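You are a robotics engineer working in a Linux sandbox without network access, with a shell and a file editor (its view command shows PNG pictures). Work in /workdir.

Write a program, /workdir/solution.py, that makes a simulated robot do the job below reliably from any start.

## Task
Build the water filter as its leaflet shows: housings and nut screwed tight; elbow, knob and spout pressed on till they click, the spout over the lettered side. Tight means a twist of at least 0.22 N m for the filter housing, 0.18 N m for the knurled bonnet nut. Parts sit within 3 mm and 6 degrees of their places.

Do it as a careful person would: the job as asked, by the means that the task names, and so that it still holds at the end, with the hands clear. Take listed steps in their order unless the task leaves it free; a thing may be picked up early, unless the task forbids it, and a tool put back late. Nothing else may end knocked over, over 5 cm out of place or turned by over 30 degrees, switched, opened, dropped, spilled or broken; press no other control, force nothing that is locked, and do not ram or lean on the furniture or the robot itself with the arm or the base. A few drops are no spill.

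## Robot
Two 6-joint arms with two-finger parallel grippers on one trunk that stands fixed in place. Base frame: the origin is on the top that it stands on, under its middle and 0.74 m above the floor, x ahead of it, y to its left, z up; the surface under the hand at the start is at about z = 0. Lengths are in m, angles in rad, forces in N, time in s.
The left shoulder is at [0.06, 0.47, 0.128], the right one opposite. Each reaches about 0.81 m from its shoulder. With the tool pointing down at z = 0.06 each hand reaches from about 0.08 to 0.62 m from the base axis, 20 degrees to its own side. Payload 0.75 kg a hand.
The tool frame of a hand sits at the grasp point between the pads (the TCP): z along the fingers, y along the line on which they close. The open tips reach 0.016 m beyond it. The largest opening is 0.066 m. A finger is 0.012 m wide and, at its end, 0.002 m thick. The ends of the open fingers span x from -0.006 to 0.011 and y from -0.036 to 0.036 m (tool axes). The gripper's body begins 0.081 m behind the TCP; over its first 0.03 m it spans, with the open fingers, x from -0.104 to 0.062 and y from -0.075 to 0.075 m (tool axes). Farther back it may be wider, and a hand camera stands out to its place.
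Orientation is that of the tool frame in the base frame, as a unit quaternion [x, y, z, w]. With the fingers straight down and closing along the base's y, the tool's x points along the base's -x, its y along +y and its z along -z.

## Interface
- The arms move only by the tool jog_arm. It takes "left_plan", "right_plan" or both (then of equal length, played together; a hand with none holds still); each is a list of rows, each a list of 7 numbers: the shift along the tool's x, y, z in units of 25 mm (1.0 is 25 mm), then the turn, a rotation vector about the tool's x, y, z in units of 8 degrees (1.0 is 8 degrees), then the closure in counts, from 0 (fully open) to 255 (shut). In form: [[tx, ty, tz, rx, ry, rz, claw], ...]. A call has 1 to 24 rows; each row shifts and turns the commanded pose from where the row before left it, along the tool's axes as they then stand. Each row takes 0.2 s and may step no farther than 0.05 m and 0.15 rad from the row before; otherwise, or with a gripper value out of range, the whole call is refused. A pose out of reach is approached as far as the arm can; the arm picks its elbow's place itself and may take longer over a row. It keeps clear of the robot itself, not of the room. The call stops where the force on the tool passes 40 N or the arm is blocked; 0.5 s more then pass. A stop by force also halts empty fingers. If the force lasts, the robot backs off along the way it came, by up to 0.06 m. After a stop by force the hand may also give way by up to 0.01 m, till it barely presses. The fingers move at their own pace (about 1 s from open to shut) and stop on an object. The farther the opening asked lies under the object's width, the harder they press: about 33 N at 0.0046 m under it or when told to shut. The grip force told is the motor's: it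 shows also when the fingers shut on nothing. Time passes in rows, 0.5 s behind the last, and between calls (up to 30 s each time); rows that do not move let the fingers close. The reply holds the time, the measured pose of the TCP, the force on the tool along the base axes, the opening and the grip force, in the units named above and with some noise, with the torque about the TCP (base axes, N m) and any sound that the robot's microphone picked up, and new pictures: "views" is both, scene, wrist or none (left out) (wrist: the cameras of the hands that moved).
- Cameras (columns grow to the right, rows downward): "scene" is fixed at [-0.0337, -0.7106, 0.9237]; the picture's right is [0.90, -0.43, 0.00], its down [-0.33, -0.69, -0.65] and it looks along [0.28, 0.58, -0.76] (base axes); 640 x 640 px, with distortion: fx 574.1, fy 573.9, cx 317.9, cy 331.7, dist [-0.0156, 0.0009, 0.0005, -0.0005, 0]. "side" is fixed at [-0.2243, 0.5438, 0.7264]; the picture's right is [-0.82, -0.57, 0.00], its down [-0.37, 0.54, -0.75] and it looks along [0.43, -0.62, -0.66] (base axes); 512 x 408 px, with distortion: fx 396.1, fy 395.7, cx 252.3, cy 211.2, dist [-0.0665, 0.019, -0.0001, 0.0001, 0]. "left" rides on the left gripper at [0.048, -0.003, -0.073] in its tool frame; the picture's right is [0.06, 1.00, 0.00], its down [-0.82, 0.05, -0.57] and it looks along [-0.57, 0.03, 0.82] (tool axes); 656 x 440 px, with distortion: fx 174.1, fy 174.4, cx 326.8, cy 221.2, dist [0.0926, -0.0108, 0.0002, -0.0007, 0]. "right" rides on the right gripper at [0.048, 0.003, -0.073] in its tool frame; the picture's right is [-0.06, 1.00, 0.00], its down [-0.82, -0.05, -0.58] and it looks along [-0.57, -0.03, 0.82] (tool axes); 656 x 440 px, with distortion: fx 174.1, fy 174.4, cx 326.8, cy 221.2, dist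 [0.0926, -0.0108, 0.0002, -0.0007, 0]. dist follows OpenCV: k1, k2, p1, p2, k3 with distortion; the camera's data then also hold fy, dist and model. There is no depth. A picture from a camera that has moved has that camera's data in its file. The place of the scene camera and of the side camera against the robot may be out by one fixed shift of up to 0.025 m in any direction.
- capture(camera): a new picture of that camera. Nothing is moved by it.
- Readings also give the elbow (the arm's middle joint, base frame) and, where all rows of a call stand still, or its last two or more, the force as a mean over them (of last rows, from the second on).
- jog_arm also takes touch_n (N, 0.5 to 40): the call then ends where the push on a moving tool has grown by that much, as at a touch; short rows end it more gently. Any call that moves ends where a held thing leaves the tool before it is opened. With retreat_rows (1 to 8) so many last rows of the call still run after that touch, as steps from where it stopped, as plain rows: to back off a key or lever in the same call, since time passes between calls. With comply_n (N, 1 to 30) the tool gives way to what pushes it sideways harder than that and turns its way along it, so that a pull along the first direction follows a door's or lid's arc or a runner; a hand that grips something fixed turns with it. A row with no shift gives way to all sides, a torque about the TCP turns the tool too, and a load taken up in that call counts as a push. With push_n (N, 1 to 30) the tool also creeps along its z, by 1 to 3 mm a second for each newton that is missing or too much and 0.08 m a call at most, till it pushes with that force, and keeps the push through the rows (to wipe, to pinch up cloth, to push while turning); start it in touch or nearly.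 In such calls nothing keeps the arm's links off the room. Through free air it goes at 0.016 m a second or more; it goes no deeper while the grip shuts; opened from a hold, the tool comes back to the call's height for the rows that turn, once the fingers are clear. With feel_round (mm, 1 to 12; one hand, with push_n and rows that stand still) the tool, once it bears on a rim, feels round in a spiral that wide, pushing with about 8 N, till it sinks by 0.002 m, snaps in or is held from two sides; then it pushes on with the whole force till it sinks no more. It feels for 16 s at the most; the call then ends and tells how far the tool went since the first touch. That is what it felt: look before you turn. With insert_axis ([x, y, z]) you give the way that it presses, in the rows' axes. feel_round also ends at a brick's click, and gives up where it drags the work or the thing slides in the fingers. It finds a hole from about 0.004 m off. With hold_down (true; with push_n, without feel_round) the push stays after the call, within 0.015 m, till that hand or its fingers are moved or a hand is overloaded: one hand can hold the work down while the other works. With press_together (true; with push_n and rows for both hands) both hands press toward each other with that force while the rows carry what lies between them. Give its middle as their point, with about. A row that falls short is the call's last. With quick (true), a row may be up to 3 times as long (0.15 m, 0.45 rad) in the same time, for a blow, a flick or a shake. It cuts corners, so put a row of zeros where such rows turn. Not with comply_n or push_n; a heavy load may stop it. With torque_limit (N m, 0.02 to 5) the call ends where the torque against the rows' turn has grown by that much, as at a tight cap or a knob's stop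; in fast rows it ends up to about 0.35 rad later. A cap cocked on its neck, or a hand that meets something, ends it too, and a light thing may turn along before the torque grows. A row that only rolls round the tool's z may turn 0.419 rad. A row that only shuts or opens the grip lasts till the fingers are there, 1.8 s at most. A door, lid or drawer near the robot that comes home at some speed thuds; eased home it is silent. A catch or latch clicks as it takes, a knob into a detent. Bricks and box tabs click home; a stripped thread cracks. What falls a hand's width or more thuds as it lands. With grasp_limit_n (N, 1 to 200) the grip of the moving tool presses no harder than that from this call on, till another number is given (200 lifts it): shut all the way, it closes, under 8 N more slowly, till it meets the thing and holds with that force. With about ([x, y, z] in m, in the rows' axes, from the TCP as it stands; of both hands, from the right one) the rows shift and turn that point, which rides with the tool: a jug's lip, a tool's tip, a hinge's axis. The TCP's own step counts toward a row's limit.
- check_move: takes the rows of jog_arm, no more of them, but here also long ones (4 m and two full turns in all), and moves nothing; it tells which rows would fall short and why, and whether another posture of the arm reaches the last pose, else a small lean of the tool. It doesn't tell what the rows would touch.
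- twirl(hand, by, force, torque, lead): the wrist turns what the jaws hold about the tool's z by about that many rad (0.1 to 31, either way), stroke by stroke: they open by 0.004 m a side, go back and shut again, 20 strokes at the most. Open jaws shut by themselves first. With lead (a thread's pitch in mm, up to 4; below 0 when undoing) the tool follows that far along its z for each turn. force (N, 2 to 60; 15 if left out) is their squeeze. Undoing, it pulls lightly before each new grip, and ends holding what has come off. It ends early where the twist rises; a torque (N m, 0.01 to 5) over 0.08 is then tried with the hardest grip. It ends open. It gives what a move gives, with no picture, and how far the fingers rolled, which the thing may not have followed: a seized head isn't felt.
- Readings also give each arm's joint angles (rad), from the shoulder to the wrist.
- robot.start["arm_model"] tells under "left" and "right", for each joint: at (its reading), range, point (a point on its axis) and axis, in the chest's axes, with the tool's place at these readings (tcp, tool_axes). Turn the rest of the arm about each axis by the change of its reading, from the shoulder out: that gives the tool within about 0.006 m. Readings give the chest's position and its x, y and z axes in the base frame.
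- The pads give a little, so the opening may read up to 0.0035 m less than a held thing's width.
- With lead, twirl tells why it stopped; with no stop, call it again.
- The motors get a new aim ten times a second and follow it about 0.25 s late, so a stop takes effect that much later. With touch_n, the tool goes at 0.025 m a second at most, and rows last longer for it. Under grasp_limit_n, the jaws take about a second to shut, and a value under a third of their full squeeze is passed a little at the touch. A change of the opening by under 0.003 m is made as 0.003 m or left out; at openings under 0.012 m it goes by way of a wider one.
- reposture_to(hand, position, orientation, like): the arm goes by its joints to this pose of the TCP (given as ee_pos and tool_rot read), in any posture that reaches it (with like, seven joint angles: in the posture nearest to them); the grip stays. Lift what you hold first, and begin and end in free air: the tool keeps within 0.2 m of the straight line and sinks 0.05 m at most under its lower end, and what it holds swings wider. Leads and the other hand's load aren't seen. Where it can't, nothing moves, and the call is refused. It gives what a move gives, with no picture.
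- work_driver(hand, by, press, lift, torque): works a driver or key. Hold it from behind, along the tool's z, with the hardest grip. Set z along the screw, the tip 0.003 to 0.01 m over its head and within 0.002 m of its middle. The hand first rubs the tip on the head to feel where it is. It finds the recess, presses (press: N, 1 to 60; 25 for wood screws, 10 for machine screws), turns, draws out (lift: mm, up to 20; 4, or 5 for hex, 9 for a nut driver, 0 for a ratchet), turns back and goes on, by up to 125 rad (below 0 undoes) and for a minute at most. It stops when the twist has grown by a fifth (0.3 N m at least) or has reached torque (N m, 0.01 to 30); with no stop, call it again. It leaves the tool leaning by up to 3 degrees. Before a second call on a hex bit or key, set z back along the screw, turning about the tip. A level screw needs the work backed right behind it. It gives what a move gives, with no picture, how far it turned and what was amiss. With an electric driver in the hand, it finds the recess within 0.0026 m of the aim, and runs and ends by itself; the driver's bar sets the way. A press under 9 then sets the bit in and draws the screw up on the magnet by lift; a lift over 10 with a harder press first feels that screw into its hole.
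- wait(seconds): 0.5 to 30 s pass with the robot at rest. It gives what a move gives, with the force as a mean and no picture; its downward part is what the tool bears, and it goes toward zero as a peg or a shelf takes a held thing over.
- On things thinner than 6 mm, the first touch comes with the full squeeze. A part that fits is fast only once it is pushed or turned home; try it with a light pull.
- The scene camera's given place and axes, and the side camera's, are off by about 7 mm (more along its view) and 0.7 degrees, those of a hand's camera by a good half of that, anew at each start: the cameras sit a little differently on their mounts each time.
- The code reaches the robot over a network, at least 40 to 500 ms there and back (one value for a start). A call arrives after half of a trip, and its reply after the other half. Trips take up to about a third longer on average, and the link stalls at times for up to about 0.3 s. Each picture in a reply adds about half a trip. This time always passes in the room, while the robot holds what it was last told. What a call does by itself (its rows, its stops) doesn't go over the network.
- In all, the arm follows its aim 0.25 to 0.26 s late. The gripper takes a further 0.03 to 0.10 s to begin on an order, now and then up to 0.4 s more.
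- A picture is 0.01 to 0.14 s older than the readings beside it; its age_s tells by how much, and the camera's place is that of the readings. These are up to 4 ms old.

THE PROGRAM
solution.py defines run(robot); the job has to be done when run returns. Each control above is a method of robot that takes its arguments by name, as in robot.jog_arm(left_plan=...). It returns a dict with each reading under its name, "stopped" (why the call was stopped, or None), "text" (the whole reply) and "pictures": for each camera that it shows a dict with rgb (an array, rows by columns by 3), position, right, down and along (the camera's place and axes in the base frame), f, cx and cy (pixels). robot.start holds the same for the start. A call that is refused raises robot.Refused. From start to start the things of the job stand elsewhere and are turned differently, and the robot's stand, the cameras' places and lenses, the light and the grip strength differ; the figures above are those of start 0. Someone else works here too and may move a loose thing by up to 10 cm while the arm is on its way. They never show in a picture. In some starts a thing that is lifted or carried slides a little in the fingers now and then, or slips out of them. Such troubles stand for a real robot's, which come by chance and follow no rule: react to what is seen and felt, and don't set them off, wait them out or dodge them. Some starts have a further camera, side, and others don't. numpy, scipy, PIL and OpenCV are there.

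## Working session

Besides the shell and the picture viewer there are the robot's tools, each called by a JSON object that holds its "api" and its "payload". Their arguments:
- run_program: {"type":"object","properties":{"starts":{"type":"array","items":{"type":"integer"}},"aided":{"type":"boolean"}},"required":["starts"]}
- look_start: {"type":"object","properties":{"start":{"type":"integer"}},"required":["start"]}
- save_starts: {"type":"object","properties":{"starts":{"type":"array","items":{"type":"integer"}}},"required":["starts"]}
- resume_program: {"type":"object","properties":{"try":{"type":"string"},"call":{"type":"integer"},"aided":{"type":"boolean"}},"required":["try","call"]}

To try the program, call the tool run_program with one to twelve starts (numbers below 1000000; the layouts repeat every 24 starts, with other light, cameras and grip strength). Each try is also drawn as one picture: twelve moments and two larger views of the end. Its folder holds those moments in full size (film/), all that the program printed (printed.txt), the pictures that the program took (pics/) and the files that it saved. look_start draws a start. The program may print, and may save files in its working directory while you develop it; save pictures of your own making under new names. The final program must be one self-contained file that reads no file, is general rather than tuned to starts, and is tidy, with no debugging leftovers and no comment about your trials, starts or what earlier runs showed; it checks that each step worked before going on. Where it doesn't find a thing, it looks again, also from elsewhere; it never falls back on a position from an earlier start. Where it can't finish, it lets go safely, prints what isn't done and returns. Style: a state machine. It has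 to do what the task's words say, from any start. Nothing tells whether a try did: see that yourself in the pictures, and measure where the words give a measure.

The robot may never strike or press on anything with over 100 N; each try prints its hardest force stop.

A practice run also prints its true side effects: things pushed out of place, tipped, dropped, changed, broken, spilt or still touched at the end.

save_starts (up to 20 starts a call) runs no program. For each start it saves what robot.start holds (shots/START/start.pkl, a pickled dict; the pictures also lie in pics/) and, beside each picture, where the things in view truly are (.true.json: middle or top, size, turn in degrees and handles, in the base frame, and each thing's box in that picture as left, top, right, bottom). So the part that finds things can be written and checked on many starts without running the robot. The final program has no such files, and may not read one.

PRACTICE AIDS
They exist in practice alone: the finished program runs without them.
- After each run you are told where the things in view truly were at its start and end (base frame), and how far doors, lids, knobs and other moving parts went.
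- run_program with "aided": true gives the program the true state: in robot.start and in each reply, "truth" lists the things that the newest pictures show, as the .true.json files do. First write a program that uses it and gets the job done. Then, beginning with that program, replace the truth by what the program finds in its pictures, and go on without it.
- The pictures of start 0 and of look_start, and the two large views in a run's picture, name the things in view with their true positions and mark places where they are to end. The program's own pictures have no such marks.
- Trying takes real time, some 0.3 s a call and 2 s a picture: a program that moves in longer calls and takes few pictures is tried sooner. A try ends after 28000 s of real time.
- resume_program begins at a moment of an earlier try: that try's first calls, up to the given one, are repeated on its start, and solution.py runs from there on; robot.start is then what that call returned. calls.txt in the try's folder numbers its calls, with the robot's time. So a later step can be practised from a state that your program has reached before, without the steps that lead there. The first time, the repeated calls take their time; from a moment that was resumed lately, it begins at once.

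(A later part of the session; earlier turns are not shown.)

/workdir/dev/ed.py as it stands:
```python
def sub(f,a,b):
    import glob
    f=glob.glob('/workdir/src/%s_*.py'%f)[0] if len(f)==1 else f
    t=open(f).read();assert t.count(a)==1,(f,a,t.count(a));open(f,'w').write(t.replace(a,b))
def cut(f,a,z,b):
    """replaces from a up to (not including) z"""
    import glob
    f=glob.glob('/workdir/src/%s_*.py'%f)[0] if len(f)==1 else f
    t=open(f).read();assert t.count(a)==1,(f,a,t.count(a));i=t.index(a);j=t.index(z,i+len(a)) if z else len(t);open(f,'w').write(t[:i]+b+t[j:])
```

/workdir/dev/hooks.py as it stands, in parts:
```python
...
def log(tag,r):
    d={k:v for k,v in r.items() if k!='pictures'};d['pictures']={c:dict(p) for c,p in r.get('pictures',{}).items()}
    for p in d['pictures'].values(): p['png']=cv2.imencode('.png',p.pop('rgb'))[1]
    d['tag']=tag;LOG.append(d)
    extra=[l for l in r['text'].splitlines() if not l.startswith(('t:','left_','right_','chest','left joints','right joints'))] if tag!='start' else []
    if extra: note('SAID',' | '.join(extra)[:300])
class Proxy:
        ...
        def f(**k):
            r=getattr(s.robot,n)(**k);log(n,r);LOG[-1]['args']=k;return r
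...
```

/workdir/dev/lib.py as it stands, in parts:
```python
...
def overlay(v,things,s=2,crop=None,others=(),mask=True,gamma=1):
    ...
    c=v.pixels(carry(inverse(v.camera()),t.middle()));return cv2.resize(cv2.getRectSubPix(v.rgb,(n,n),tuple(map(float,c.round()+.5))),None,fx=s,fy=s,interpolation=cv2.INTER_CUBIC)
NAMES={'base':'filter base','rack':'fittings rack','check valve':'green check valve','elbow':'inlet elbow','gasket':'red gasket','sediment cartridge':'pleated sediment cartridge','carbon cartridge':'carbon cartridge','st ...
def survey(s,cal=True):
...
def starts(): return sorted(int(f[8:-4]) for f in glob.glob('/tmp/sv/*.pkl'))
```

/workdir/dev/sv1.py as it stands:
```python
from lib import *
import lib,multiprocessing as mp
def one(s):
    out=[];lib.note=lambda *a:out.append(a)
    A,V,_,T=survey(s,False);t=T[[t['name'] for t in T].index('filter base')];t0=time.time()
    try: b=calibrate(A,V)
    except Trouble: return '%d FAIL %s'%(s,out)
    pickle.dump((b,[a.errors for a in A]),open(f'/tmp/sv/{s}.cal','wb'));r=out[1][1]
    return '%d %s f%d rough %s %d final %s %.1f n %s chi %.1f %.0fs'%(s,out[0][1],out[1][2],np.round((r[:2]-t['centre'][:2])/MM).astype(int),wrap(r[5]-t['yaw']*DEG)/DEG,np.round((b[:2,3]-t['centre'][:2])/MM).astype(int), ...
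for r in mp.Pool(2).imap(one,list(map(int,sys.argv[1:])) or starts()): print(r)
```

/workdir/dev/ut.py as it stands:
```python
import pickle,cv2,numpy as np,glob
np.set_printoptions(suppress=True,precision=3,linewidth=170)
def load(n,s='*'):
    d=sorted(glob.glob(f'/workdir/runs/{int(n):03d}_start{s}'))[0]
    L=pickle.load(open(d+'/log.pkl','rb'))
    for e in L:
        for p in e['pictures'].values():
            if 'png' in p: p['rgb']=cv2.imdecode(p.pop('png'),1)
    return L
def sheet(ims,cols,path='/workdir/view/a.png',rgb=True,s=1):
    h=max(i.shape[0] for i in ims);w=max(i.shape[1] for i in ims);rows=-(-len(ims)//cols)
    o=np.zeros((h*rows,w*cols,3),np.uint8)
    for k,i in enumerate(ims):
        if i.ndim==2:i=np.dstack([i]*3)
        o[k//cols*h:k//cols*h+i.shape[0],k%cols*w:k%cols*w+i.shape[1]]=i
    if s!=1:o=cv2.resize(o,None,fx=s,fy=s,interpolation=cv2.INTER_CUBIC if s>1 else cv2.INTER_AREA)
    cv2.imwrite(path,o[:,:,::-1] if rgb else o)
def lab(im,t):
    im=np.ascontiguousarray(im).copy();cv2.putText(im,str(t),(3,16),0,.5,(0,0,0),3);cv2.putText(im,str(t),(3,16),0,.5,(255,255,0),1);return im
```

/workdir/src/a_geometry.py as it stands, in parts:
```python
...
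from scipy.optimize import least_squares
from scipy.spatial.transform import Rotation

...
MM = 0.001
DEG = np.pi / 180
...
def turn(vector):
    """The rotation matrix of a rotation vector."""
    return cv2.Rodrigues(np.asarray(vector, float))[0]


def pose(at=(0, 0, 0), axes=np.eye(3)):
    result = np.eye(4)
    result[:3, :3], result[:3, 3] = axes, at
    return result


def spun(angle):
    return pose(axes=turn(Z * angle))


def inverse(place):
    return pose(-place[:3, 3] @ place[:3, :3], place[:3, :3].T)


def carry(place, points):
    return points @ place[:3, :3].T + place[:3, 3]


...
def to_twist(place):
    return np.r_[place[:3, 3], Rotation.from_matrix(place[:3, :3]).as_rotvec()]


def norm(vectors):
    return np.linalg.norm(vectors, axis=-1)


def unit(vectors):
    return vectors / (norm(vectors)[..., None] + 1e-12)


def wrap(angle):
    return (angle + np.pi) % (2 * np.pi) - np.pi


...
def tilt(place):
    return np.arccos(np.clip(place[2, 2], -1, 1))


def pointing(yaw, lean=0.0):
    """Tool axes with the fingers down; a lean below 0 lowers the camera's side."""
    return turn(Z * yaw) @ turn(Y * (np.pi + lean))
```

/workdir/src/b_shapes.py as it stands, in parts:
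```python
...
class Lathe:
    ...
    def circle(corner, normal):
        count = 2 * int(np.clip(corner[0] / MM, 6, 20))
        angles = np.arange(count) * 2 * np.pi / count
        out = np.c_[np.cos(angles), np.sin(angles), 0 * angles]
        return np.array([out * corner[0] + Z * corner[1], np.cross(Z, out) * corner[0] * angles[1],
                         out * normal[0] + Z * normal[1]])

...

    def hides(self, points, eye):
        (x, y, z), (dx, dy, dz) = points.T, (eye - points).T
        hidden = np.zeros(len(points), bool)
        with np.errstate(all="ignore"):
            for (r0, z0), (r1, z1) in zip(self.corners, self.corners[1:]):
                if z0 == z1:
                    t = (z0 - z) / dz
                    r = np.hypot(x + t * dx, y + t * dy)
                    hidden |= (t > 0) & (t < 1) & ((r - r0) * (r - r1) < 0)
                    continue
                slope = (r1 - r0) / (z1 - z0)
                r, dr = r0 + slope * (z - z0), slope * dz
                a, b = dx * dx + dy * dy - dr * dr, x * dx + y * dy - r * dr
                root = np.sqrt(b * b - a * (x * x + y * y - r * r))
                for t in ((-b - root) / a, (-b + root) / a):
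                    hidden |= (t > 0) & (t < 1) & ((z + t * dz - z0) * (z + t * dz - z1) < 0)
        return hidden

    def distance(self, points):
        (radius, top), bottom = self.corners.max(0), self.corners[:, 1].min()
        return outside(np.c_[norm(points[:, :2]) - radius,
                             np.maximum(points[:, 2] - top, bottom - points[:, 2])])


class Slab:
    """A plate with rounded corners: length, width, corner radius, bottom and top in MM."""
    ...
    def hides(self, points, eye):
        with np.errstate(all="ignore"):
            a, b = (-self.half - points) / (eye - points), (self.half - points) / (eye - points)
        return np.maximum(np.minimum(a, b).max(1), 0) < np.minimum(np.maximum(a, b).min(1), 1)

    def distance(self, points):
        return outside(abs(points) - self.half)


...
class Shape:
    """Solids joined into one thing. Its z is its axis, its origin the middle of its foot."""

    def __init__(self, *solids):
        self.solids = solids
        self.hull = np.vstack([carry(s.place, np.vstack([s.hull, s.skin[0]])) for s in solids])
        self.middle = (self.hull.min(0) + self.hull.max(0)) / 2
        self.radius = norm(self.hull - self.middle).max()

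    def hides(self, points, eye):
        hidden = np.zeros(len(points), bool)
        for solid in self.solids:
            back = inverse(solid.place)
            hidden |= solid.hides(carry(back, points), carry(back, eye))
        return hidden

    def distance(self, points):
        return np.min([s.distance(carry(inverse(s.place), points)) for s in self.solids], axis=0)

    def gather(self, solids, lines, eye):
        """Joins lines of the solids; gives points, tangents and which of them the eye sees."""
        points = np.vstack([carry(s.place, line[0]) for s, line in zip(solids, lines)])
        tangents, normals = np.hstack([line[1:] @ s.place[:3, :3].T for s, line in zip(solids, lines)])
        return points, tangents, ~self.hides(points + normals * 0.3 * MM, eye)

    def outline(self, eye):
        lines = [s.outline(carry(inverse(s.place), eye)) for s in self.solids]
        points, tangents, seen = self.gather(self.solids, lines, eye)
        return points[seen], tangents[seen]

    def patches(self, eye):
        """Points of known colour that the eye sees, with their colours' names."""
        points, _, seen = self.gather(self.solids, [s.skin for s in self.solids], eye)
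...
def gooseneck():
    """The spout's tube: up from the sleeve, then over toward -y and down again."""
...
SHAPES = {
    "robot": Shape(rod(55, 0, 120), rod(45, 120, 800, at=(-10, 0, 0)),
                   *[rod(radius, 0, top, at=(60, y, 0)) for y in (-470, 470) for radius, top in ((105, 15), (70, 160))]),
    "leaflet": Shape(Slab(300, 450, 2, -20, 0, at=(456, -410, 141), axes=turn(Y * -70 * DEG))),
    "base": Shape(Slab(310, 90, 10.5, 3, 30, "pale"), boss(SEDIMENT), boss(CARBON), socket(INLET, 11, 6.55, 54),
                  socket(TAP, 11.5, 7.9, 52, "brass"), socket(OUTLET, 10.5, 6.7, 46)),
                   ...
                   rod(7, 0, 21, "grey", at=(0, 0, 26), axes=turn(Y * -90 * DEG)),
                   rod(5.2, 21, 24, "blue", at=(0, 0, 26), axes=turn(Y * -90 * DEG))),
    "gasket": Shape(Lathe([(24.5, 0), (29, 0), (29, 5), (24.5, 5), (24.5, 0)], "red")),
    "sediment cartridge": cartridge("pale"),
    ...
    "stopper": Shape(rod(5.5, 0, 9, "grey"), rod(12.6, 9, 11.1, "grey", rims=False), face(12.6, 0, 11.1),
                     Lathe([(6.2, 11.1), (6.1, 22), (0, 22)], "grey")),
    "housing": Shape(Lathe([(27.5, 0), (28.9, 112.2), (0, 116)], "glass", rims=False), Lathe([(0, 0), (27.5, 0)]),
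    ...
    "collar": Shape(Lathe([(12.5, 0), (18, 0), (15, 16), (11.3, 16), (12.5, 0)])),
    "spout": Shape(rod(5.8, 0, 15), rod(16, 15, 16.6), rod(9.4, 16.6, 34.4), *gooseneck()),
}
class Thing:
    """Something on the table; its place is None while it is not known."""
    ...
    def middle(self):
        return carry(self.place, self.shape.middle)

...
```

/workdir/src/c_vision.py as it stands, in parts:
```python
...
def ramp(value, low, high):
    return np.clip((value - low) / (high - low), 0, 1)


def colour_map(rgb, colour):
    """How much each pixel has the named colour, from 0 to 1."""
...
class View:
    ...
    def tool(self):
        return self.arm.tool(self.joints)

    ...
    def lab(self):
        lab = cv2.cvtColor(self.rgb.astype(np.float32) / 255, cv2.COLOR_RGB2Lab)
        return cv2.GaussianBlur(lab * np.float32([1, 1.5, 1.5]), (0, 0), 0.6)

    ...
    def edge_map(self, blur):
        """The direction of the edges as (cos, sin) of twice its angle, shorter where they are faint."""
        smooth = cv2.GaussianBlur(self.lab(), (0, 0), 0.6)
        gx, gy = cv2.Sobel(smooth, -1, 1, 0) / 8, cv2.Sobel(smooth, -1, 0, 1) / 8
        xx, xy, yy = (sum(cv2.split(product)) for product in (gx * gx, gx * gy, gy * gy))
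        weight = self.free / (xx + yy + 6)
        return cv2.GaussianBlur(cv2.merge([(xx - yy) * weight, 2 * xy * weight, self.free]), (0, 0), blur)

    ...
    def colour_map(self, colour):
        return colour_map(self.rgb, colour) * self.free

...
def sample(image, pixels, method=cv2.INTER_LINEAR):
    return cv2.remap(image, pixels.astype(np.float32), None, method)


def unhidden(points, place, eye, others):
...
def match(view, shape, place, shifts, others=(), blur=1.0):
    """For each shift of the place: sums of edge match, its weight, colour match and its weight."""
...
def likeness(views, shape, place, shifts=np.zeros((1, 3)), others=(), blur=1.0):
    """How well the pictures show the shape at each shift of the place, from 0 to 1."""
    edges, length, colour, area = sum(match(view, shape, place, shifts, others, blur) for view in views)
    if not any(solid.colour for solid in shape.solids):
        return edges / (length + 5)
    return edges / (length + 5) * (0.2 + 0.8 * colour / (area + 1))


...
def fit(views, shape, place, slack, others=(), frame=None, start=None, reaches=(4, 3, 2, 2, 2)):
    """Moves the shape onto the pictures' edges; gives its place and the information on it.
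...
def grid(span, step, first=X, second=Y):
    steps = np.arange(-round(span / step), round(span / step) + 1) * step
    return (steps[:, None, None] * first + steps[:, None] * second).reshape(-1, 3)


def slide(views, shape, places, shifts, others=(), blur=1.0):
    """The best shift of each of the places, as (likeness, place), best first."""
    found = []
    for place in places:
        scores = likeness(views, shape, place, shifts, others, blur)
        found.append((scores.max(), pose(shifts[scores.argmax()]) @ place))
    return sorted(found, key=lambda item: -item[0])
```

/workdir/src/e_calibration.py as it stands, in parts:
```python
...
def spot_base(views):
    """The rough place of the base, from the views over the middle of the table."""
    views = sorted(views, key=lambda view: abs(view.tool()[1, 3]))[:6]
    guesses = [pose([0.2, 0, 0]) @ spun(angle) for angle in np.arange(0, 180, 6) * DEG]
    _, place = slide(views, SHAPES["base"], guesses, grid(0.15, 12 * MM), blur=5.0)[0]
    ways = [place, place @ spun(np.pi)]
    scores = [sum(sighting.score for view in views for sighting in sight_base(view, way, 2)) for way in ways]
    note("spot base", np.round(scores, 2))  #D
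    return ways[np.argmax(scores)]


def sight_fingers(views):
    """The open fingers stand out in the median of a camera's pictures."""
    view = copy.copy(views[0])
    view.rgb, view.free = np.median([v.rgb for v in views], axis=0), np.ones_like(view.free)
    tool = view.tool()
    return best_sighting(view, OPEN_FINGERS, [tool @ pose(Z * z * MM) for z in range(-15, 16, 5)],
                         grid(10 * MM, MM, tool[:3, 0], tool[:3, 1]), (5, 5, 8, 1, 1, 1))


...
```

```bash
cd /workdir/dev && export OMP_NUM_THREADS=1 OPENBLAS_NUM_THREADS=1 && cat > t6.py <<'E'
from lib import *
import lib,multiprocessing as mp
def one(s):
    A,V,_,T=survey(s,False);t=T[[t['name'] for t in T].index('filter base')];t0=time.time()
    views = sorted(V, key=lambda view: abs(view.tool()[1, 3]))[:6];S=SHAPES['base'];G=grid(.15,.012);ang=np.arange(0,360,7.5)
    M=np.array([[match(v,S,pose([.2,0,0])@spun(a*DEG),G,(),5.) for a in ang] for v in views]).transpose(2,0,1,3)
    e,l,c,a=M.sum(1);r=''
    for sc in (e/(l+5)*(.2+.8*c/(a+1)), e*c, e/(l+5)*(c/(a+1))**2,e*c*c/(l+5)/(a+1)):
        i,j=np.unravel_index(sc.argmax(),sc.shape);p=G[j]+[.2,0,0];far=(abs(wrap((ang-ang[i])*DEG))>.5)[:,None]|(norm(G-G[j])>.05)
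        r+=' %s %d %.2f |'%(np.round((p-t['centre'])[:2]/MM).astype(int),wrap((ang[i]-t['yaw'])*DEG)/DEG,sc[far].max()/sc.max())
    return '%d%s'%(s,r)
for r in mp.Pool(2).imap(one,starts()): print(r)
E
python t6.py
```

```text
1 [ 9 14] 0 0.84 | [-3  2] 0 0.75 | [ 81 194] 166 0.79 | [ 9 14] 0 0.67 |
2 [ 1 11] 0 0.75 | [ 1 11] 0 0.69 | [ 1 11] 0 0.55 | [ 1 11] 0 0.55 |
3 [17 -3] 0 0.75 | [17 -3] 0 0.72 | [17 -3] 0 0.72 | [17 -3] 0 0.62 |
4 [-1  4] 0 0.63 | [-1  4] 0 0.60 | [-1  4] 0 0.44 | [-1  4] 0 0.45 |
5 [-4 -3] 3 0.78 | [-4 -3] 3 0.75 | [-4 -3] 3 0.64 | [-4 -3] 3 0.65 |
6 [-6  7] 1 0.71 | [-6  7] 1 0.70 | [-6  7] 1 0.60 | [-6  7] 1 0.58 |
7 [-9  6] 3 0.63 | [-9  6] 3 0.56 | [-9  6] 3 0.37 | [-9  6] 3 0.38 |
8 [-15   2] 0 0.65 | [-15   2] 0 0.62 | [-15   2] 0 0.42 | [-15   2] 0 0.45 |
9 [-6 -7] 2 0.66 | [-6 -7] 2 0.64 | [-6 -7] 2 0.42 | [-6 -7] 2 0.45 |
10 [ 9 -9] 3 0.65 | [ 9 -9] 3 0.64 | [ 9 -9] 3 0.44 | [ 9 -9] 3 0.46 |
11 [-2 18] 0 0.70 | [-2 18] 0 0.65 | [-2 18] 0 0.53 | [-2 18] 0 0.53 |
12 [ -4 -18] 3 0.66 | [ -4 -18] 3 0.64 | [ -4 -18] 3 0.44 | [ -4 -18] 3 0.47 |
13 [  5 -12] 0 0.72 | [  5 -12] 0 0.61 | [  5 -12] 0 0.45 | [  5 -12] 0 0.45 |
14 [-12  -7] -3 0.72 | [0 5] 3 0.71 | [-12  -7] -3 0.46 | [-12  -7] -3 0.53 |
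15 [ 2 10] 2 0.68 | [ 2 10] 2 0.64 | [ 2 10] 2 0.44 | [ 2 10] 2 0.46 |
16 [-2 11] 1 0.60 | [-2 11] 1 0.54 | [-2 11] 1 0.40 | [-2 11] 1 0.39 |
17 [3 2] 0 0.72 | [3 2] 0 0.59 | [3 2] 0 0.51 | [3 2] 0 0.47 |
18 [ 17 -19] 6 0.80 | [ -7 -31] 0 0.77 | [ 17 -19] 6 0.99 | [ -7 -31] 0 0.66 |
19 [-6 10] -2 0.67 | [-6 -2] 4 0.65 | [-6 10] -2 0.41 | [-6 10] -2 0.46 |
20 [18  7] 0 0.69 | [18  7] 0 0.70 | [18  7] 0 0.52 | [18  7] 0 0.57 |
22 [-3 10] -3 0.76 | [-3 10] -3 0.62 | [-3 10] -3 0.54 | [-3 10] -3 0.49 |
23 [ 6 -7] 3 0.73 | [-6  5] -3 0.63 | [ 6 -7] 3 0.76 | [-6  5] -3 0.63 |
```

```bash
cd /workdir/dev && export OMP_NUM_THREADS=1 OPENBLAS_NUM_THREADS=1 && python - <<'E'
from ed import *
cut('e','    guesses = [pose([0.2, 0, 0]) @ spun(angle)','def sight_fingers','''    shifts, found = grid(0.15, 12 * MM), []
    for angle in np.arange(0, 360, 7.5) * DEG:
        place = pose([0.2, 0, 0]) @ spun(angle)
        edges, length, colour, area = sum(match(view, SHAPES["base"], place, shifts, blur=5.0) for view in views)
        scores = edges / (length + 5) * colour ** 2 / (area + 1)
        found.append((scores.max(), pose(shifts[scores.argmax()]) @ place))
    return max(found, key=lambda item: item[0])[1]


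''')
E
sed -i 's/r=out\[1\]\[1\]/r=out[0][1]/; s/(s,out\[0\]\[1\],out\[1\]\[2\]/(s,"",out[0][2]/; s/for o in out\[2:\]/for o in out[1:]/' sv1.py; python sv1.py | cut -c1-100 | awk '{printf "%s;  ", $0; if (NR%2==0) print ""}' | sed 's/  */ /g'
```

```text
1 f2 rough [ 9 14] 0 final [-3 2] -1.1 n [(10, 0), (16, 1), (16, 1)] chi 1.4 29s; 2 f2 rough [ 1 11] -1 final [3 0] -0.2 n [(10, 0), (17, 1), (17, 1)] chi 1.4 28s; 
3 f2 rough [ 5 -3] 0 final [ 3 -1] 0.7 n [(10, 1), (18, 0), (18, 0)] chi 1.7 25s; 4 f2 rough [-1 4] 0 final [0 2] -0.1 n [(10, 1), (17, 3), (17, 3)] chi 1.4 25s; 
5 f2 rough [-4 -3] 2 final [-2 0] 0.3 n [(10, 1), (17, 2), (17, 3)] chi 1.6 25s; 6 f2 rough [-6 7] 1 final [ 2 -3] -0.1 n [(10, 1), (18, 2), (18, 2)] chi 1.4 25s; 
7 f2 rough [3 6] -4 final [ 1 -1] -0.1 n [(10, 1), (18, 1), (18, 1)] chi 1.3 24s; 8 f2 rough [-15 2] -1 final [-2 1] -0.2 n [(10, 3), (18, 3), (18, 3)] chi 1.3 25s; 
9 f2 rough [-6 -7] 1 final [-3 4] 0.7 n [(10, 1), (18, 2), (18, 2)] chi 1.1 24s; 10 f2 rough [ 9 -9] 4 final [0 3] 0.6 n [(10, 4), (17, 3), (17, 4)] chi 2.7 25s; 
11 f2 rough [-2 18] 0 final [ 8 -1] -0.6 n [(10, 0), (18, 1), (18, 1)] chi 1.1 25s; 12 f2 rough [ -4 -18] 4 final [1 3] 0.6 n [(10, 0), (18, 0), (18, 1)] chi 1.2 26s; 
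13 f2 rough [ 5 -12] 0 final [-1 0] 0.7 n [(10, 0), (18, 0), (18, 0)] chi 1.2 26s; 14 f2 rough [ 0 -7] -4 final [3 2] -0.3 n [(10, 0), (18, 1), (18, 2)] chi 1.4 24s; 
15 f2 rough [ 2 10] 1 final [-1 0] -0.2 n [(10, 3), (16, 4), (15, 3)] chi 1.7 26s; 16 f2 rough [-2 11] 1 final [1 0] -0.8 n [(10, 0), (18, 1), (18, 1)] chi 1.8 25s; 
17 f2 rough [3 2] 0 final [-3 0] -0.4 n [(10, 0), (18, 1), (18, 1)] chi 1.3 23s; 18 f2 rough [ 17 -19] 6 final [-1 5] 1.4 n [(10, 1), (18, 1), (18, 1)] chi 1.8 23s; 
19 f2 rough [-6 -2] 4 final [0 1] -0.2 n [(10, 1), (18, 1), (18, 1)] chi 1.9 25s; 20 f2 rough [18 7] 0 final [-1 2] -0.5 n [(10, 0), (17, 0), (17, 0)] chi 1.5 24s; 
22 f2 rough [-3 10] -4 final [-1 -1] -0.7 n [(10, 0), (18, 1), (18, 1)] chi 1.6 24s; 23 f2 rough [-6 5] -3 final [-3 0] 0.4 n [(10, 0), (18, 1), (18, 1)] chi 1.4 25s; 
```

```bash
cd /workdir/dev && export OMP_NUM_THREADS=1 OPENBLAS_NUM_THREADS=1 && python - <<'E'
from ed import *
sub('a','from scipy.spatial.transform','from scipy.spatial import ConvexHull\nfrom scipy.spatial.transform')
sub('a','''def pointing(''','''def swing(start, end):
    """The shortest rotation that takes one direction into another."""
    across = np.cross(start, end) + Y * 1e-9
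    return turn(unit(across * 1e6) * np.arctan2(norm(across), start @ end))


def about(point, axes):
    """The motion that turns things about a point."""
    return pose(point, axes) @ pose(-point)


def pointing(''')
cut('b','''    """Solids joined into one thing.''','''    def hides(self, points, eye):
        hidden = np.zeros(len(points), bool)
        for solid''','''    """Solids joined into one thing. Its z is its axis, its origin the middle of its foot."""

    def __init__(self, *solids, peg=0):
        self.solids = solids
        self.peg = peg * MM    # how deep it stands in a hole of the rack
        self.hull = np.vstack([carry(s.place, np.vstack([s.hull, s.skin[0]])) for s in solids])
        self.middle = (self.hull.min(0) + self.hull.max(0)) / 2
        self.radius = norm(self.hull - self.middle).max()
        self.round = all(isinstance(s, Lathe) for s in solids) and norm(self.middle[:2]) < MM
        self.colours = {s.colour for s in solids if s.colour}

    def falls(self):
        """The places, other than upright, in which it can rest on a flat top, its middle over the origin."""
        planes = ConvexHull(self.hull - self.middle).equations
        feet = -planes[:, :3] * planes[:, 3:]
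        ups, places = [Z], []
        for plane in planes[(feet @ planes[:, :3].T + planes[:, 3]).max(1) < 1e-6]:
            up = np.array([-norm(plane[:2]), 0, -plane[2]]) if self.round else -plane[:3]
            if all(norm(up - other) > 0.3 for other in ups):
                ups.append(up)
                places.append(pose(-Z * plane[3], swing(up, Z)) @ pose(-self.middle))
        return places

''')
sub('b','''axes=turn(Y * -90 * DEG))),
    "gasket"''','''axes=turn(Y * -90 * DEG)), peg=11),
    "gasket"''')
sub('b','(0, 22)], "grey")),','(0, 22)], "grey"), peg=9),')
sub('b','*gooseneck()),','*gooseneck(), peg=14),')
sub('c','    if not any(solid.colour for solid in shape.solids):','    if not shape.colours:')
E
cat > ../src/g_search.py <<'E'
# ------------------------------------------------------------------ search

TABLE = np.mgrid[-100:520:4, -620:500:4, 0:1].T[0] * MM


def ground(points, others):
    """The points, set down on the table or on the plate of the base or rack."""
    points = points * [1, 1, 0]
    for thing in others:
        if thing.kind in ("base", "rack"):
            plate = thing.shape.solids[0]
            over = (abs(carry(inverse(thing.place), points))[..., :2] < plate.half[:2]).all(-1)
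            points[over, 2] = plate.place[2, 3] + plate.half[2]
    return points


def clearness(view, points, others=()):
    """Where points lie in the picture and how well they are seen there."""
    camera = view.camera()
    pixels = view.pixels(carry(inverse(camera), points))
    seen = unhidden(points.reshape(-1, 3), pose(), camera[:3, 3], others).reshape(points.shape[:-1])
    return pixels, sample(view.free, pixels) * seen * np.minimum(0.3 / norm(points - camera[:3, 3]), 1.2) ** 4


def best_views(views, point, others):
    points = (point + grid(0.015, 0.015))[None]
    ranks = {view: clearness(view, points, others)[1].mean() for view in views}
    return [view for view in sorted(views, key=lambda view: -ranks[view])[:4] if ranks[view] > 0.05]


def spots(views, shape, others):
    """Places where the views agree on edges of the shape's colour, the likeliest first."""
    points = ground(TABLE, others) + Z * 8 * MM
    total, weight = np.log(0.02) * 0.2, 0.2
    for view in views:
        cue = cv2.magnitude(*cv2.split(view.edge_map(1.0))[:2])
        if shape.colours:
            cue *= np.max([view.colour_map(colour) for colour in shape.colours], axis=0)
        pixels, clear = clearness(view, points, [other for other in others if other.kind == "leaflet"])
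        total, weight = total + clear * np.log(sample(cv2.GaussianBlur(cue, (0, 0), 3), pixels) + 0.02), weight + clear
    odds = cv2.GaussianBlur(np.exp(total / weight), (0, 0), 1.5)
    peaks = (odds == cv2.dilate(odds, np.ones((9, 9)))) & (odds > 0.03)
    points = points[peaks][np.argsort(-odds[peaks])]
    for other in others:
        points = points[other.shape.distance(carry(inverse(other.place), points)) > 4 * MM]
    return points - Z * 8 * MM


def standing(kind, spot):
    """The upright places of a part over a spot: a peg stands in the rack, a gasket may lie on its rest."""
    heights = (0.012, 0) if kind == "gasket" else (-SHAPES[kind].peg * (spot[2] > 0),)
    return [pose(Z * height) for height in heights]


def polish(views, shape, place, others, span):
    """Tips and spins the shape, by up to span degrees, to where it matches best."""
    for step in (span, span / 2, span / 4):
        foot = carry(place, Z * shape.peg)
        tipped = [about(foot, turn(vector * DEG)) @ place for vector in grid(step, step / 3) if norm(vector) < 1.1 * step]
        _, place = slide(views, shape, tipped, grid(4 * MM, 2 * MM), others, 2.0)[0]
        spins = [place @ spun(angle * DEG) for angle in np.linspace(-6, 6, 25) * step ** 2 / span]
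        _, place = slide(views, shape, spins, grid(4 * MM, 2 * MM), others, 2.0)[0]
    return place


def examine(views, shape, spot, rests, others):
    """The best match of the shape near the spot, in one of the given rests, as (likeness, place)."""
    views, found = best_views(views, spot + Z * 0.01, others), []
    if not views:
        return 0, None
    for rest in rests:
        hull = carry(rest, shape.hull)
        span = norm(hull[hull[:, 2] < 0.035, :2]).max()
        count = 1 if shape.round and abs(rest[2, 2]) > 0.99 else int(np.clip(span / (2 * MM), 24, 60))
        places = [pose(spot) @ spun(2 * np.pi * k / count) @ rest for k in range(count)]
        found += slide(views, shape, places, grid(span + 5 * MM, max(2 * MM, span / 16)), others, 2.0)[:2]
    fits = [fit(views, shape, place, (5, 5, 1, 0.1, 0.1, 8), others, reaches=(5, 3, 2, 2))[0]
            for _, place in sorted(found, key=lambda item: -item[0])[:3]]
    return slide(views, shape, fits, np.zeros((1, 3)), others)[0]
E
cat > sv2.py <<'E'
"""ranks of the true spots and scores of true and false ones"""
from lib import *
import lib,multiprocessing as mp
ORDER=['rack','housing','housing','carbon cartridge','sediment cartridge','gasket','gasket','knob','check valve','valve core','spout','elbow','stopper','stopper','bonnet nut','collar']
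def one(s):
    A,V,base,T=survey(s);others=[Thing('robot',pose()),Thing('leaflet',pose()),Thing('base',base)];r=[];t0=time.time()
    d=base[:3,3]-[t for t in T if t['name']=='filter base'][0]['centre']
    for k in ORDER:
        S=SHAPES[k];P=spots(V,S,others)[:3 if k=='rack' else 5];F=[examine(V,S,p,standing(k,p),others) for p in P];tr=[t['centre'] for t in T if t['name']==NAMES[k if k!='rack' else 'stopper']] or [[9,9,9]]
        e=[min(norm((carry(f[1],S.middle)-t-d)[:2]) for t in tr)/MM if f[0] else 999 for f in F];ok=[i for i in range(len(F)) if e[i]<(45 if k in('rack','spout') else 14)]
        i=max(ok or range(len(F)),key=lambda i:F[i][0]);r.append((i if ok else -1,F[i][0],max([F[j][0] for j in range(len(F)) if j not in ok]+[0]),e[i]));others.append(Thing(k,F[i][1]))
    pickle.dump([(t.kind,t.place) for t in others],open(f'/tmp/sv/{s}.things','wb'))
    return s,np.array(r),time.time()-t0
R=list(mp.Pool(2).imap(one,list(map(int,sys.argv[1:])) or starts()));print([r[0] for r in R],'time',np.mean([r[2] for r in R]));R=np.array([r[1] for r in R]);f=lambda a:' '.join('%d'%x for x in a)
for i,k in enumerate(ORDER): print(k[:8].ljust(8),'rank',f(R[:,i,0]),'| true',f(R[:,i,1]*100),'| false',f(R[:,i,2]*100),'| err',f(R[:,i,3]))
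E
time python sv2.py 1 2 3 6 18 22; python -c "
from lib import *
for k,S in list(SHAPES.items())[4:]: print(k,S.round,[(round(tilt(p)/DEG),np.round(p[2,:2],1).tolist()) for p in S.falls()])"
```

```text
[1, 2, 3, 6, 18, 22] time 39.092602809270225
rack     rank -1 -1 -1 -1 -1 -1 | true 8 12 8 10 11 9 | false 8 12 8 10 11 9 | err 634 663 609 707 522 667
housing  rank -1 4 2 -1 -1 3 | true 6 70 72 7 6 60 | false 6 7 6 7 6 11 | err 189 1 4 128 169 3
housing  rank 4 2 3 -1 4 1 | true 67 61 63 9 65 54 | false 5 8 6 9 4 11 | err 3 0 2 135 4 2
carbon c rank 2 2 1 -1 -1 4 | true 58 54 57 15 5 56 | false 6 3 11 15 5 5 | err 4 0 4 169 568 2
sediment rank -1 2 2 -1 -1 4 | true 9 64 65 13 18 62 | false 9 12 47 13 18 12 | err 424 0 3 412 106 1
gasket   rank 3 4 0 1 3 0 | true 44 58 36 65 47 40 | false 0 0 0 0 0 0 | err 1 1 3 2 5 11
gasket   rank 2 3 0 1 3 0 | true 43 44 34 59 45 38 | false 0 0 0 0 0 0 | err 6 4 5 1 0 11
knob     rank 0 0 0 0 -1 0 | true 59 64 62 63 18 56 | false 7 5 6 11 18 5 | err 4 1 3 1 511 2
check va rank 0 0 0 0 0 0 | true 44 56 44 56 54 25 | false 0 0 0 0 0 0 | err 2 0 2 1 4 2
valve co rank 0 0 0 0 0 0 | true 42 41 34 37 34 32 | false 1 2 0 0 0 3 | err 4 0 2 1 5 2
spout    rank -1 -1 -1 -1 -1 4 | true 33 24 39 45 22 47 | false 33 24 39 45 22 33 | err 760 737 222 733 314 10
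elbow    rank -1 -1 -1 -1 -1 -1 | true 24 36 26 29 23 28 | false 24 36 26 29 23 28 | err 408 192 70 179 72 121
stopper  rank -1 2 0 2 4 3 | true 29 33 30 37 29 40 | false 29 26 17 30 31 16 | err 176 8 6 3 10 4
stopper  rank 4 2 -1 0 -1 -1 | true 33 33 17 33 31 19 | false 23 26 17 30 31 19 | err 10 7 144 7 288 222
bonnet n rank -1 -1 3 -1 1 1 | true 71 52 70 49 58 73 | false 71 52 70 49 42 37 | err 523 597 1 318 4 1
collar   rank -1 -1 -1 -1 -1 -1 | true 42 64 76 34 36 30 | false 42 64 76 34 36 30 | err 572 487 527 518 377 482
check valve True [(90, [-1.0, 0.0]), (121, [-0.9, 0.0]), (180, [-0.0, 0.0])]
elbow False [(80, [0.2, -1.0]), (168, [0.2, 0.1]), (75, [0.3, 0.9]), (50, [0.7, 0.2]), (50, [0.7, -0.2]), (163, [0.2, -0.2]), (90, [0.1, 1.0]), (90, [-1.0, -0.2]), (90, [-1.0, 0.2])]
gasket True [(90, [-1.0, 0.0]), (180, [-0.0, 0.0])]
sediment cartridge True [(90, [-1.0, 0.0]), (180, [-0.0, 0.0])]
carbon cartridge True [(90, [-1.0, 0.0]), (180, [-0.0, 0.0])]
stopper True [(122, [-0.9, 0.0]), (52, [-0.8, 0.0]), (90, [-1.0, 0.0]), (180, [-0.0, 0.0])]
housing True [(89, [-1.0, 0.0]), (180, [-0.0, 0.0])]
valve core True [(101, [-1.0, 0.0]), (180, [-0.0, 0.0])]
bonnet nut True [(90, [-1.0, 0.0]), (180, [-0.0, 0.0])]
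knob True [(67, [-0.9, 0.0]), (124, [-0.8, 0.0]), (180, [-0.0, 0.0])]
collar True [(100, [-1.0, 0.0]), (180, [-0.0, 0.0])]
spout False [(94, [1.0, 0.1]), (94, [-1.0, 0.1])]
real	1m58.989s
user	3m52.840s
sys	0m1.261s
```

```bash
cd /workdir/dev && export OMP_NUM_THREADS=1 OPENBLAS_NUM_THREADS=1 && cat > t7.py <<'E'
from lib import *
ims=[]
for s in map(int,sys.argv[1:]):
    A,V,base,T=survey(s);P=np.mgrid[-250:650:3,-750:700:3,0:1].T[0]*MM;C=[]
    for v in V:
        px,w=clearness(v,P);c=sample(v.rgb,px).astype(np.float32);c[w<.12]=np.nan;C.append(c)
    import warnings;warnings.simplefilter('ignore')
    im=np.nan_to_num(np.nanmedian(C,0)).astype(np.uint8)
    for x in range(-200,650,100):
        for y in range(-700,700,100): cv2.circle(im,((x+250)//3,(y+750)//3),3 if x==y==0 else 1,(255,0,0),-1)
    ims.append(lab(im,s))
sheet(ims,6)
E
python t7.py 1 2 3 6 18 22 4 5 7 8 9 15
```

```text
(no output)
```

View /workdir/view/a.png

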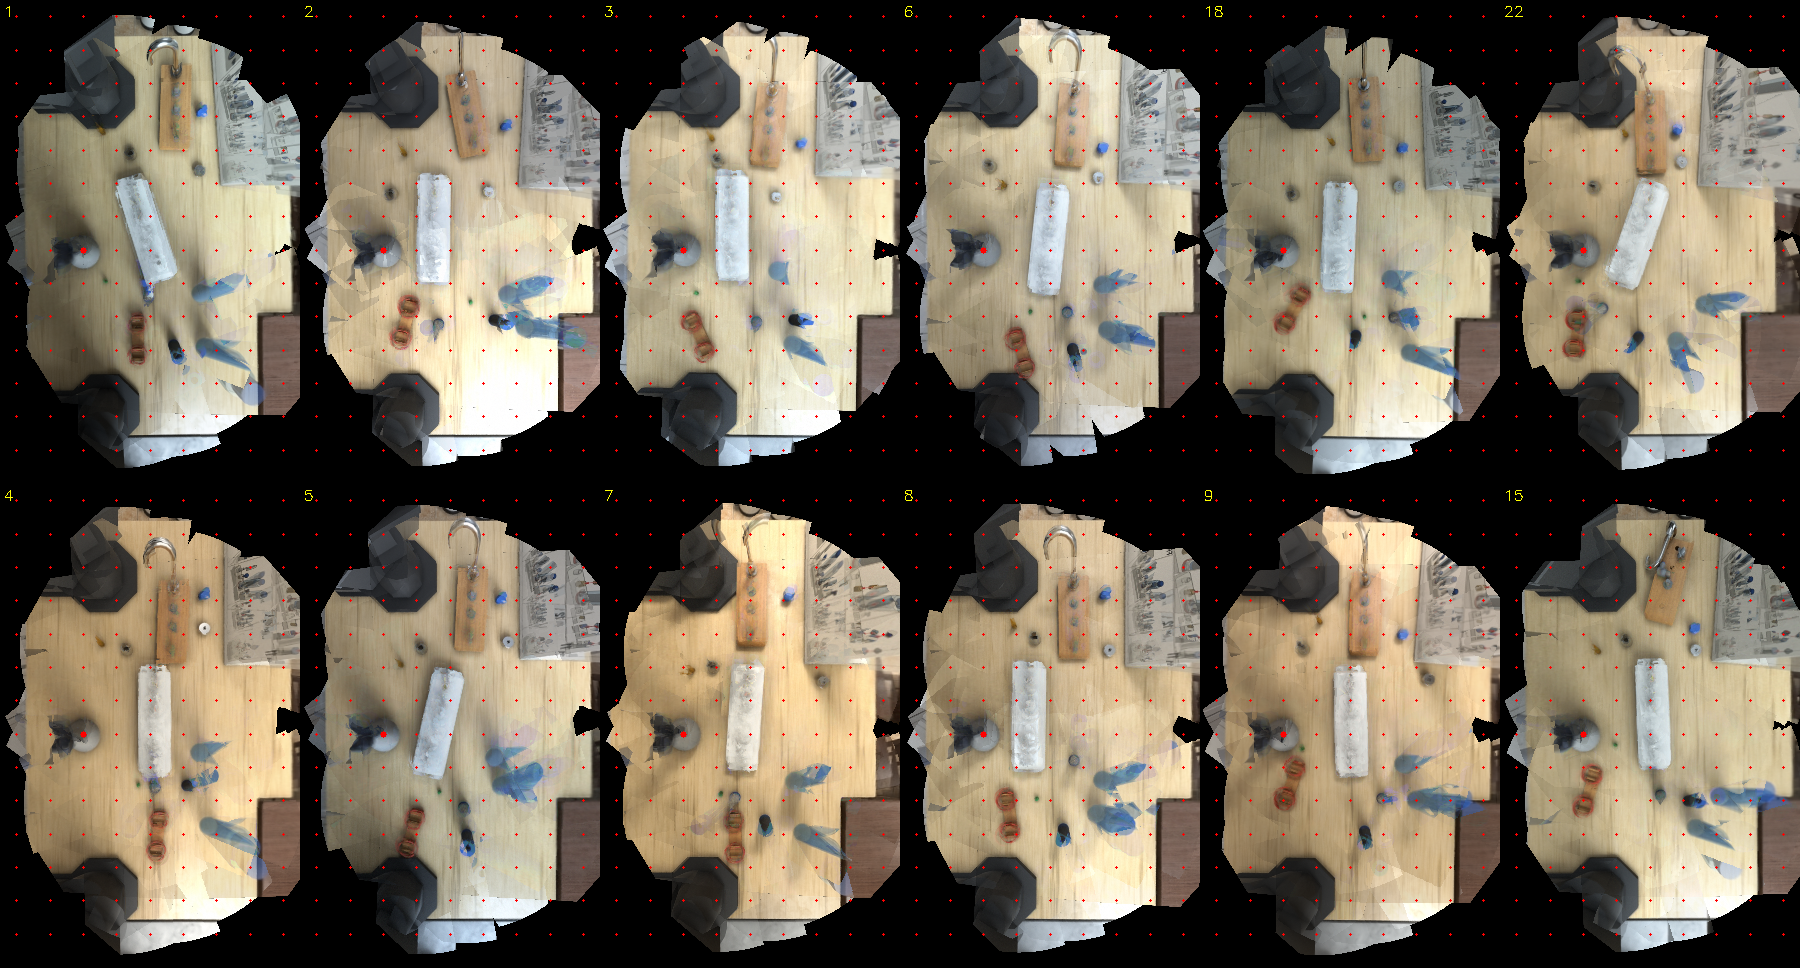

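```bash
cd /workdir/dev && export OMP_NUM_THREADS=1 OPENBLAS_NUM_THREADS=1 && cat > t8.py <<'E'
from lib import *
ims=[]
for s in map(int,sys.argv[1:]):
    A,V,base,T=survey(s);O=[Thing('robot',pose()),Thing('leaflet',pose())];P=TABLE+Z*.008
    tot={};W=.2
    for v in V:
        px,w=clearness(v,P,O);W=W+w;e=cv2.magnitude(*cv2.split(v.edge_map(1.0))[:2]);g=lambda x,s=3:cv2.GaussianBlur(x,(0,0),s)
        L=v.lab();wood=np.median(sample(L,px)[w>.1],0);ch=L[...,1:]/(L[...,:1]+25);wc=wood[1:]/(wood[0]+25);odd=ramp(norm(ch-wc)/norm(wc),.3,.8).astype(np.float32)
        strong=ramp(e,.4,.9)
        for k,c in dict(edge=g(e),strong=g(strong),odd=g(odd*v.free,1.5),both=g(np.maximum(odd*v.free,cv2.dilate(strong,np.ones((3,3)))),1.5),brown=v.colour_map('brown'),glass=v.colour_map('glass')).items(): tot[k]=tot.get(k,np.log(.02)*.2)+w*np.log(sample(c,px)+.02)
    ims+=[lab(cv2.resize(np.dstack([(np.clip(np.exp(t/W),0,1)**.5*255).astype(np.uint8)]*3),None,fx=1,fy=1),k) for k,t in tot.items()]
sheet(ims,12)
E
python t8.py 1 2 7 9 18 22
```

```text
(no output)
```

View /workdir/view/a.png

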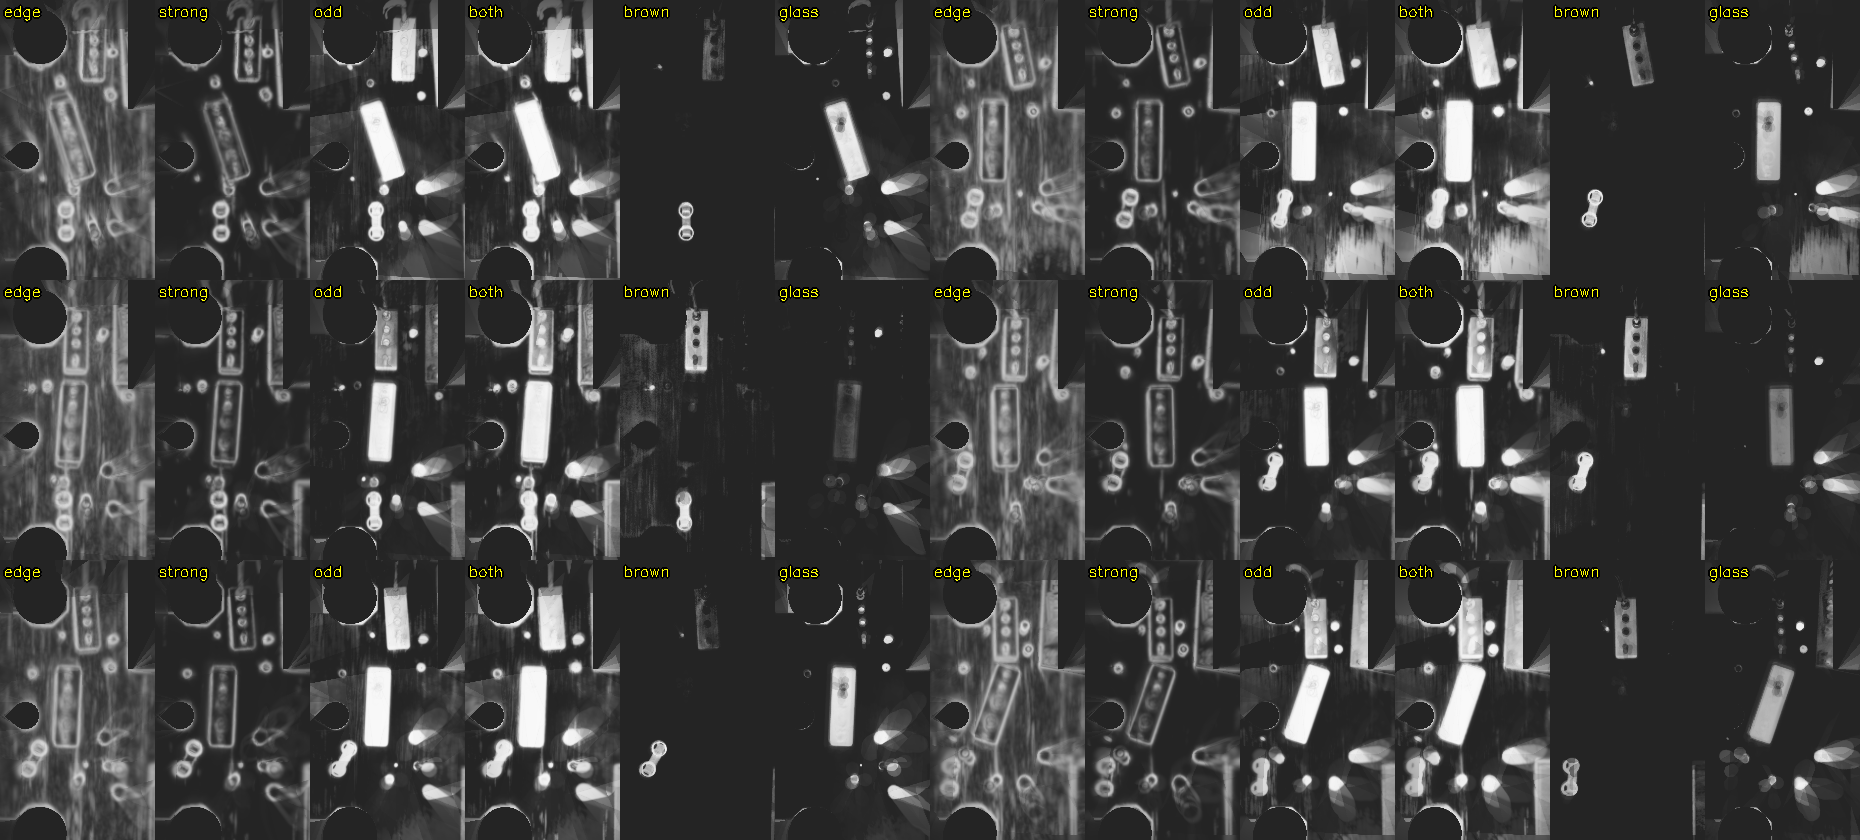

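```bash
cd /workdir/dev && export OMP_NUM_THREADS=1 OPENBLAS_NUM_THREADS=1 && python - <<'E'
from lib import *
import json
# corners in the scene picture of start 0: bottom-left, top-left, bottom-right, a point on the top edge, a point on the right edge
c=json.load(open('/workdir/start0/pics/000_scene.json'));R=np.c_[c['right'],c['down'],c['along']];o=np.array(c['position'])
def ray(u,v): return unit(R@[(u-c['cx'])/574,(v-c['cy'])/574,1])
def at0(u,v): r=ray(u,v);return o-r*o[2]/r[2]
a,b=at0(416,384),at0(569,581);print(a,b,norm(a-b));e=unit(b-a)
r=ray(500,258);t=o+r*((a-o)@e)/(r@e);print(t,norm(t-a),np.arcsin(unit(t-a)[2])/DEG)
ims=[]
for s in(22,6):
    A,V,base,T=survey(s);vs=[V[i] for i in(1,8,10,11,12,13)];best=[]
    for ang in(50,55,60,65,70):
      for w,h in((420,280),(440,290),(400,270)):
        S=Shape(Slab(h,w,2,-3,0,'pale',at=(h/2*np.cos(ang*DEG),0,h/2*np.sin(ang*DEG)),axes=turn(Y*-ang*DEG)))
        sc,p=slide(vs,S,[pose([.4,-.41,0])@spun(y*DEG) for y in range(-10,11,2)],grid(.07,.005),blur=2.)[0]
        p=fit(vs,S,p,(10,10,1,.1,3,3),reaches=(8,6,4,3,2))[0];best.append((likeness(vs,S,p)[0],ang,w,h,S,p))
    best.sort(key=lambda b:-b[0]);print([(round(b[0],2),*b[1:4],np.round(to_twist(b[5])/[MM,MM,MM,DEG,DEG,DEG])) for b in best[:3]])
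    t=Thing('leaflet',best[0][5]);t.shape=best[0][4];ims+=[overlay(v,[t],1) for v in(vs[0],vs[2],vs[5])]
sheet(ims,3,s=.75)
E
```

```text
[ 0.417 -0.208  0.   ] [ 0.435 -0.625  0.   ] 0.4176184464359349
[ 0.539 -0.202  0.279] 0.30482405464497975 66.25229205176306
[(np.float64(0.57), 60, 400, 270, array([ 348., -395.,    1.,   -0.,   -0.,    3.])), (np.float64(0.56), 65, 440, 290, array([ 350., -414.,    2.,    0.,    1.,    2.])), (np.float64(0.56), 60, 420, 280, array([ 350., -404.,   -0.,   -0.,   -0.,    3.]))]
[(np.float64(0.6), 65, 440, 290, array([ 409., -424.,    3.,    0.,    1.,    2.])), (np.float64(0.6), 65, 400, 270, array([ 405., -405.,    2.,   -0.,    1.,    2.])), (np.float64(0.59), 60, 400, 270, array([ 406., -405.,   -0.,   -0.,   -2.,    2.]))]
```

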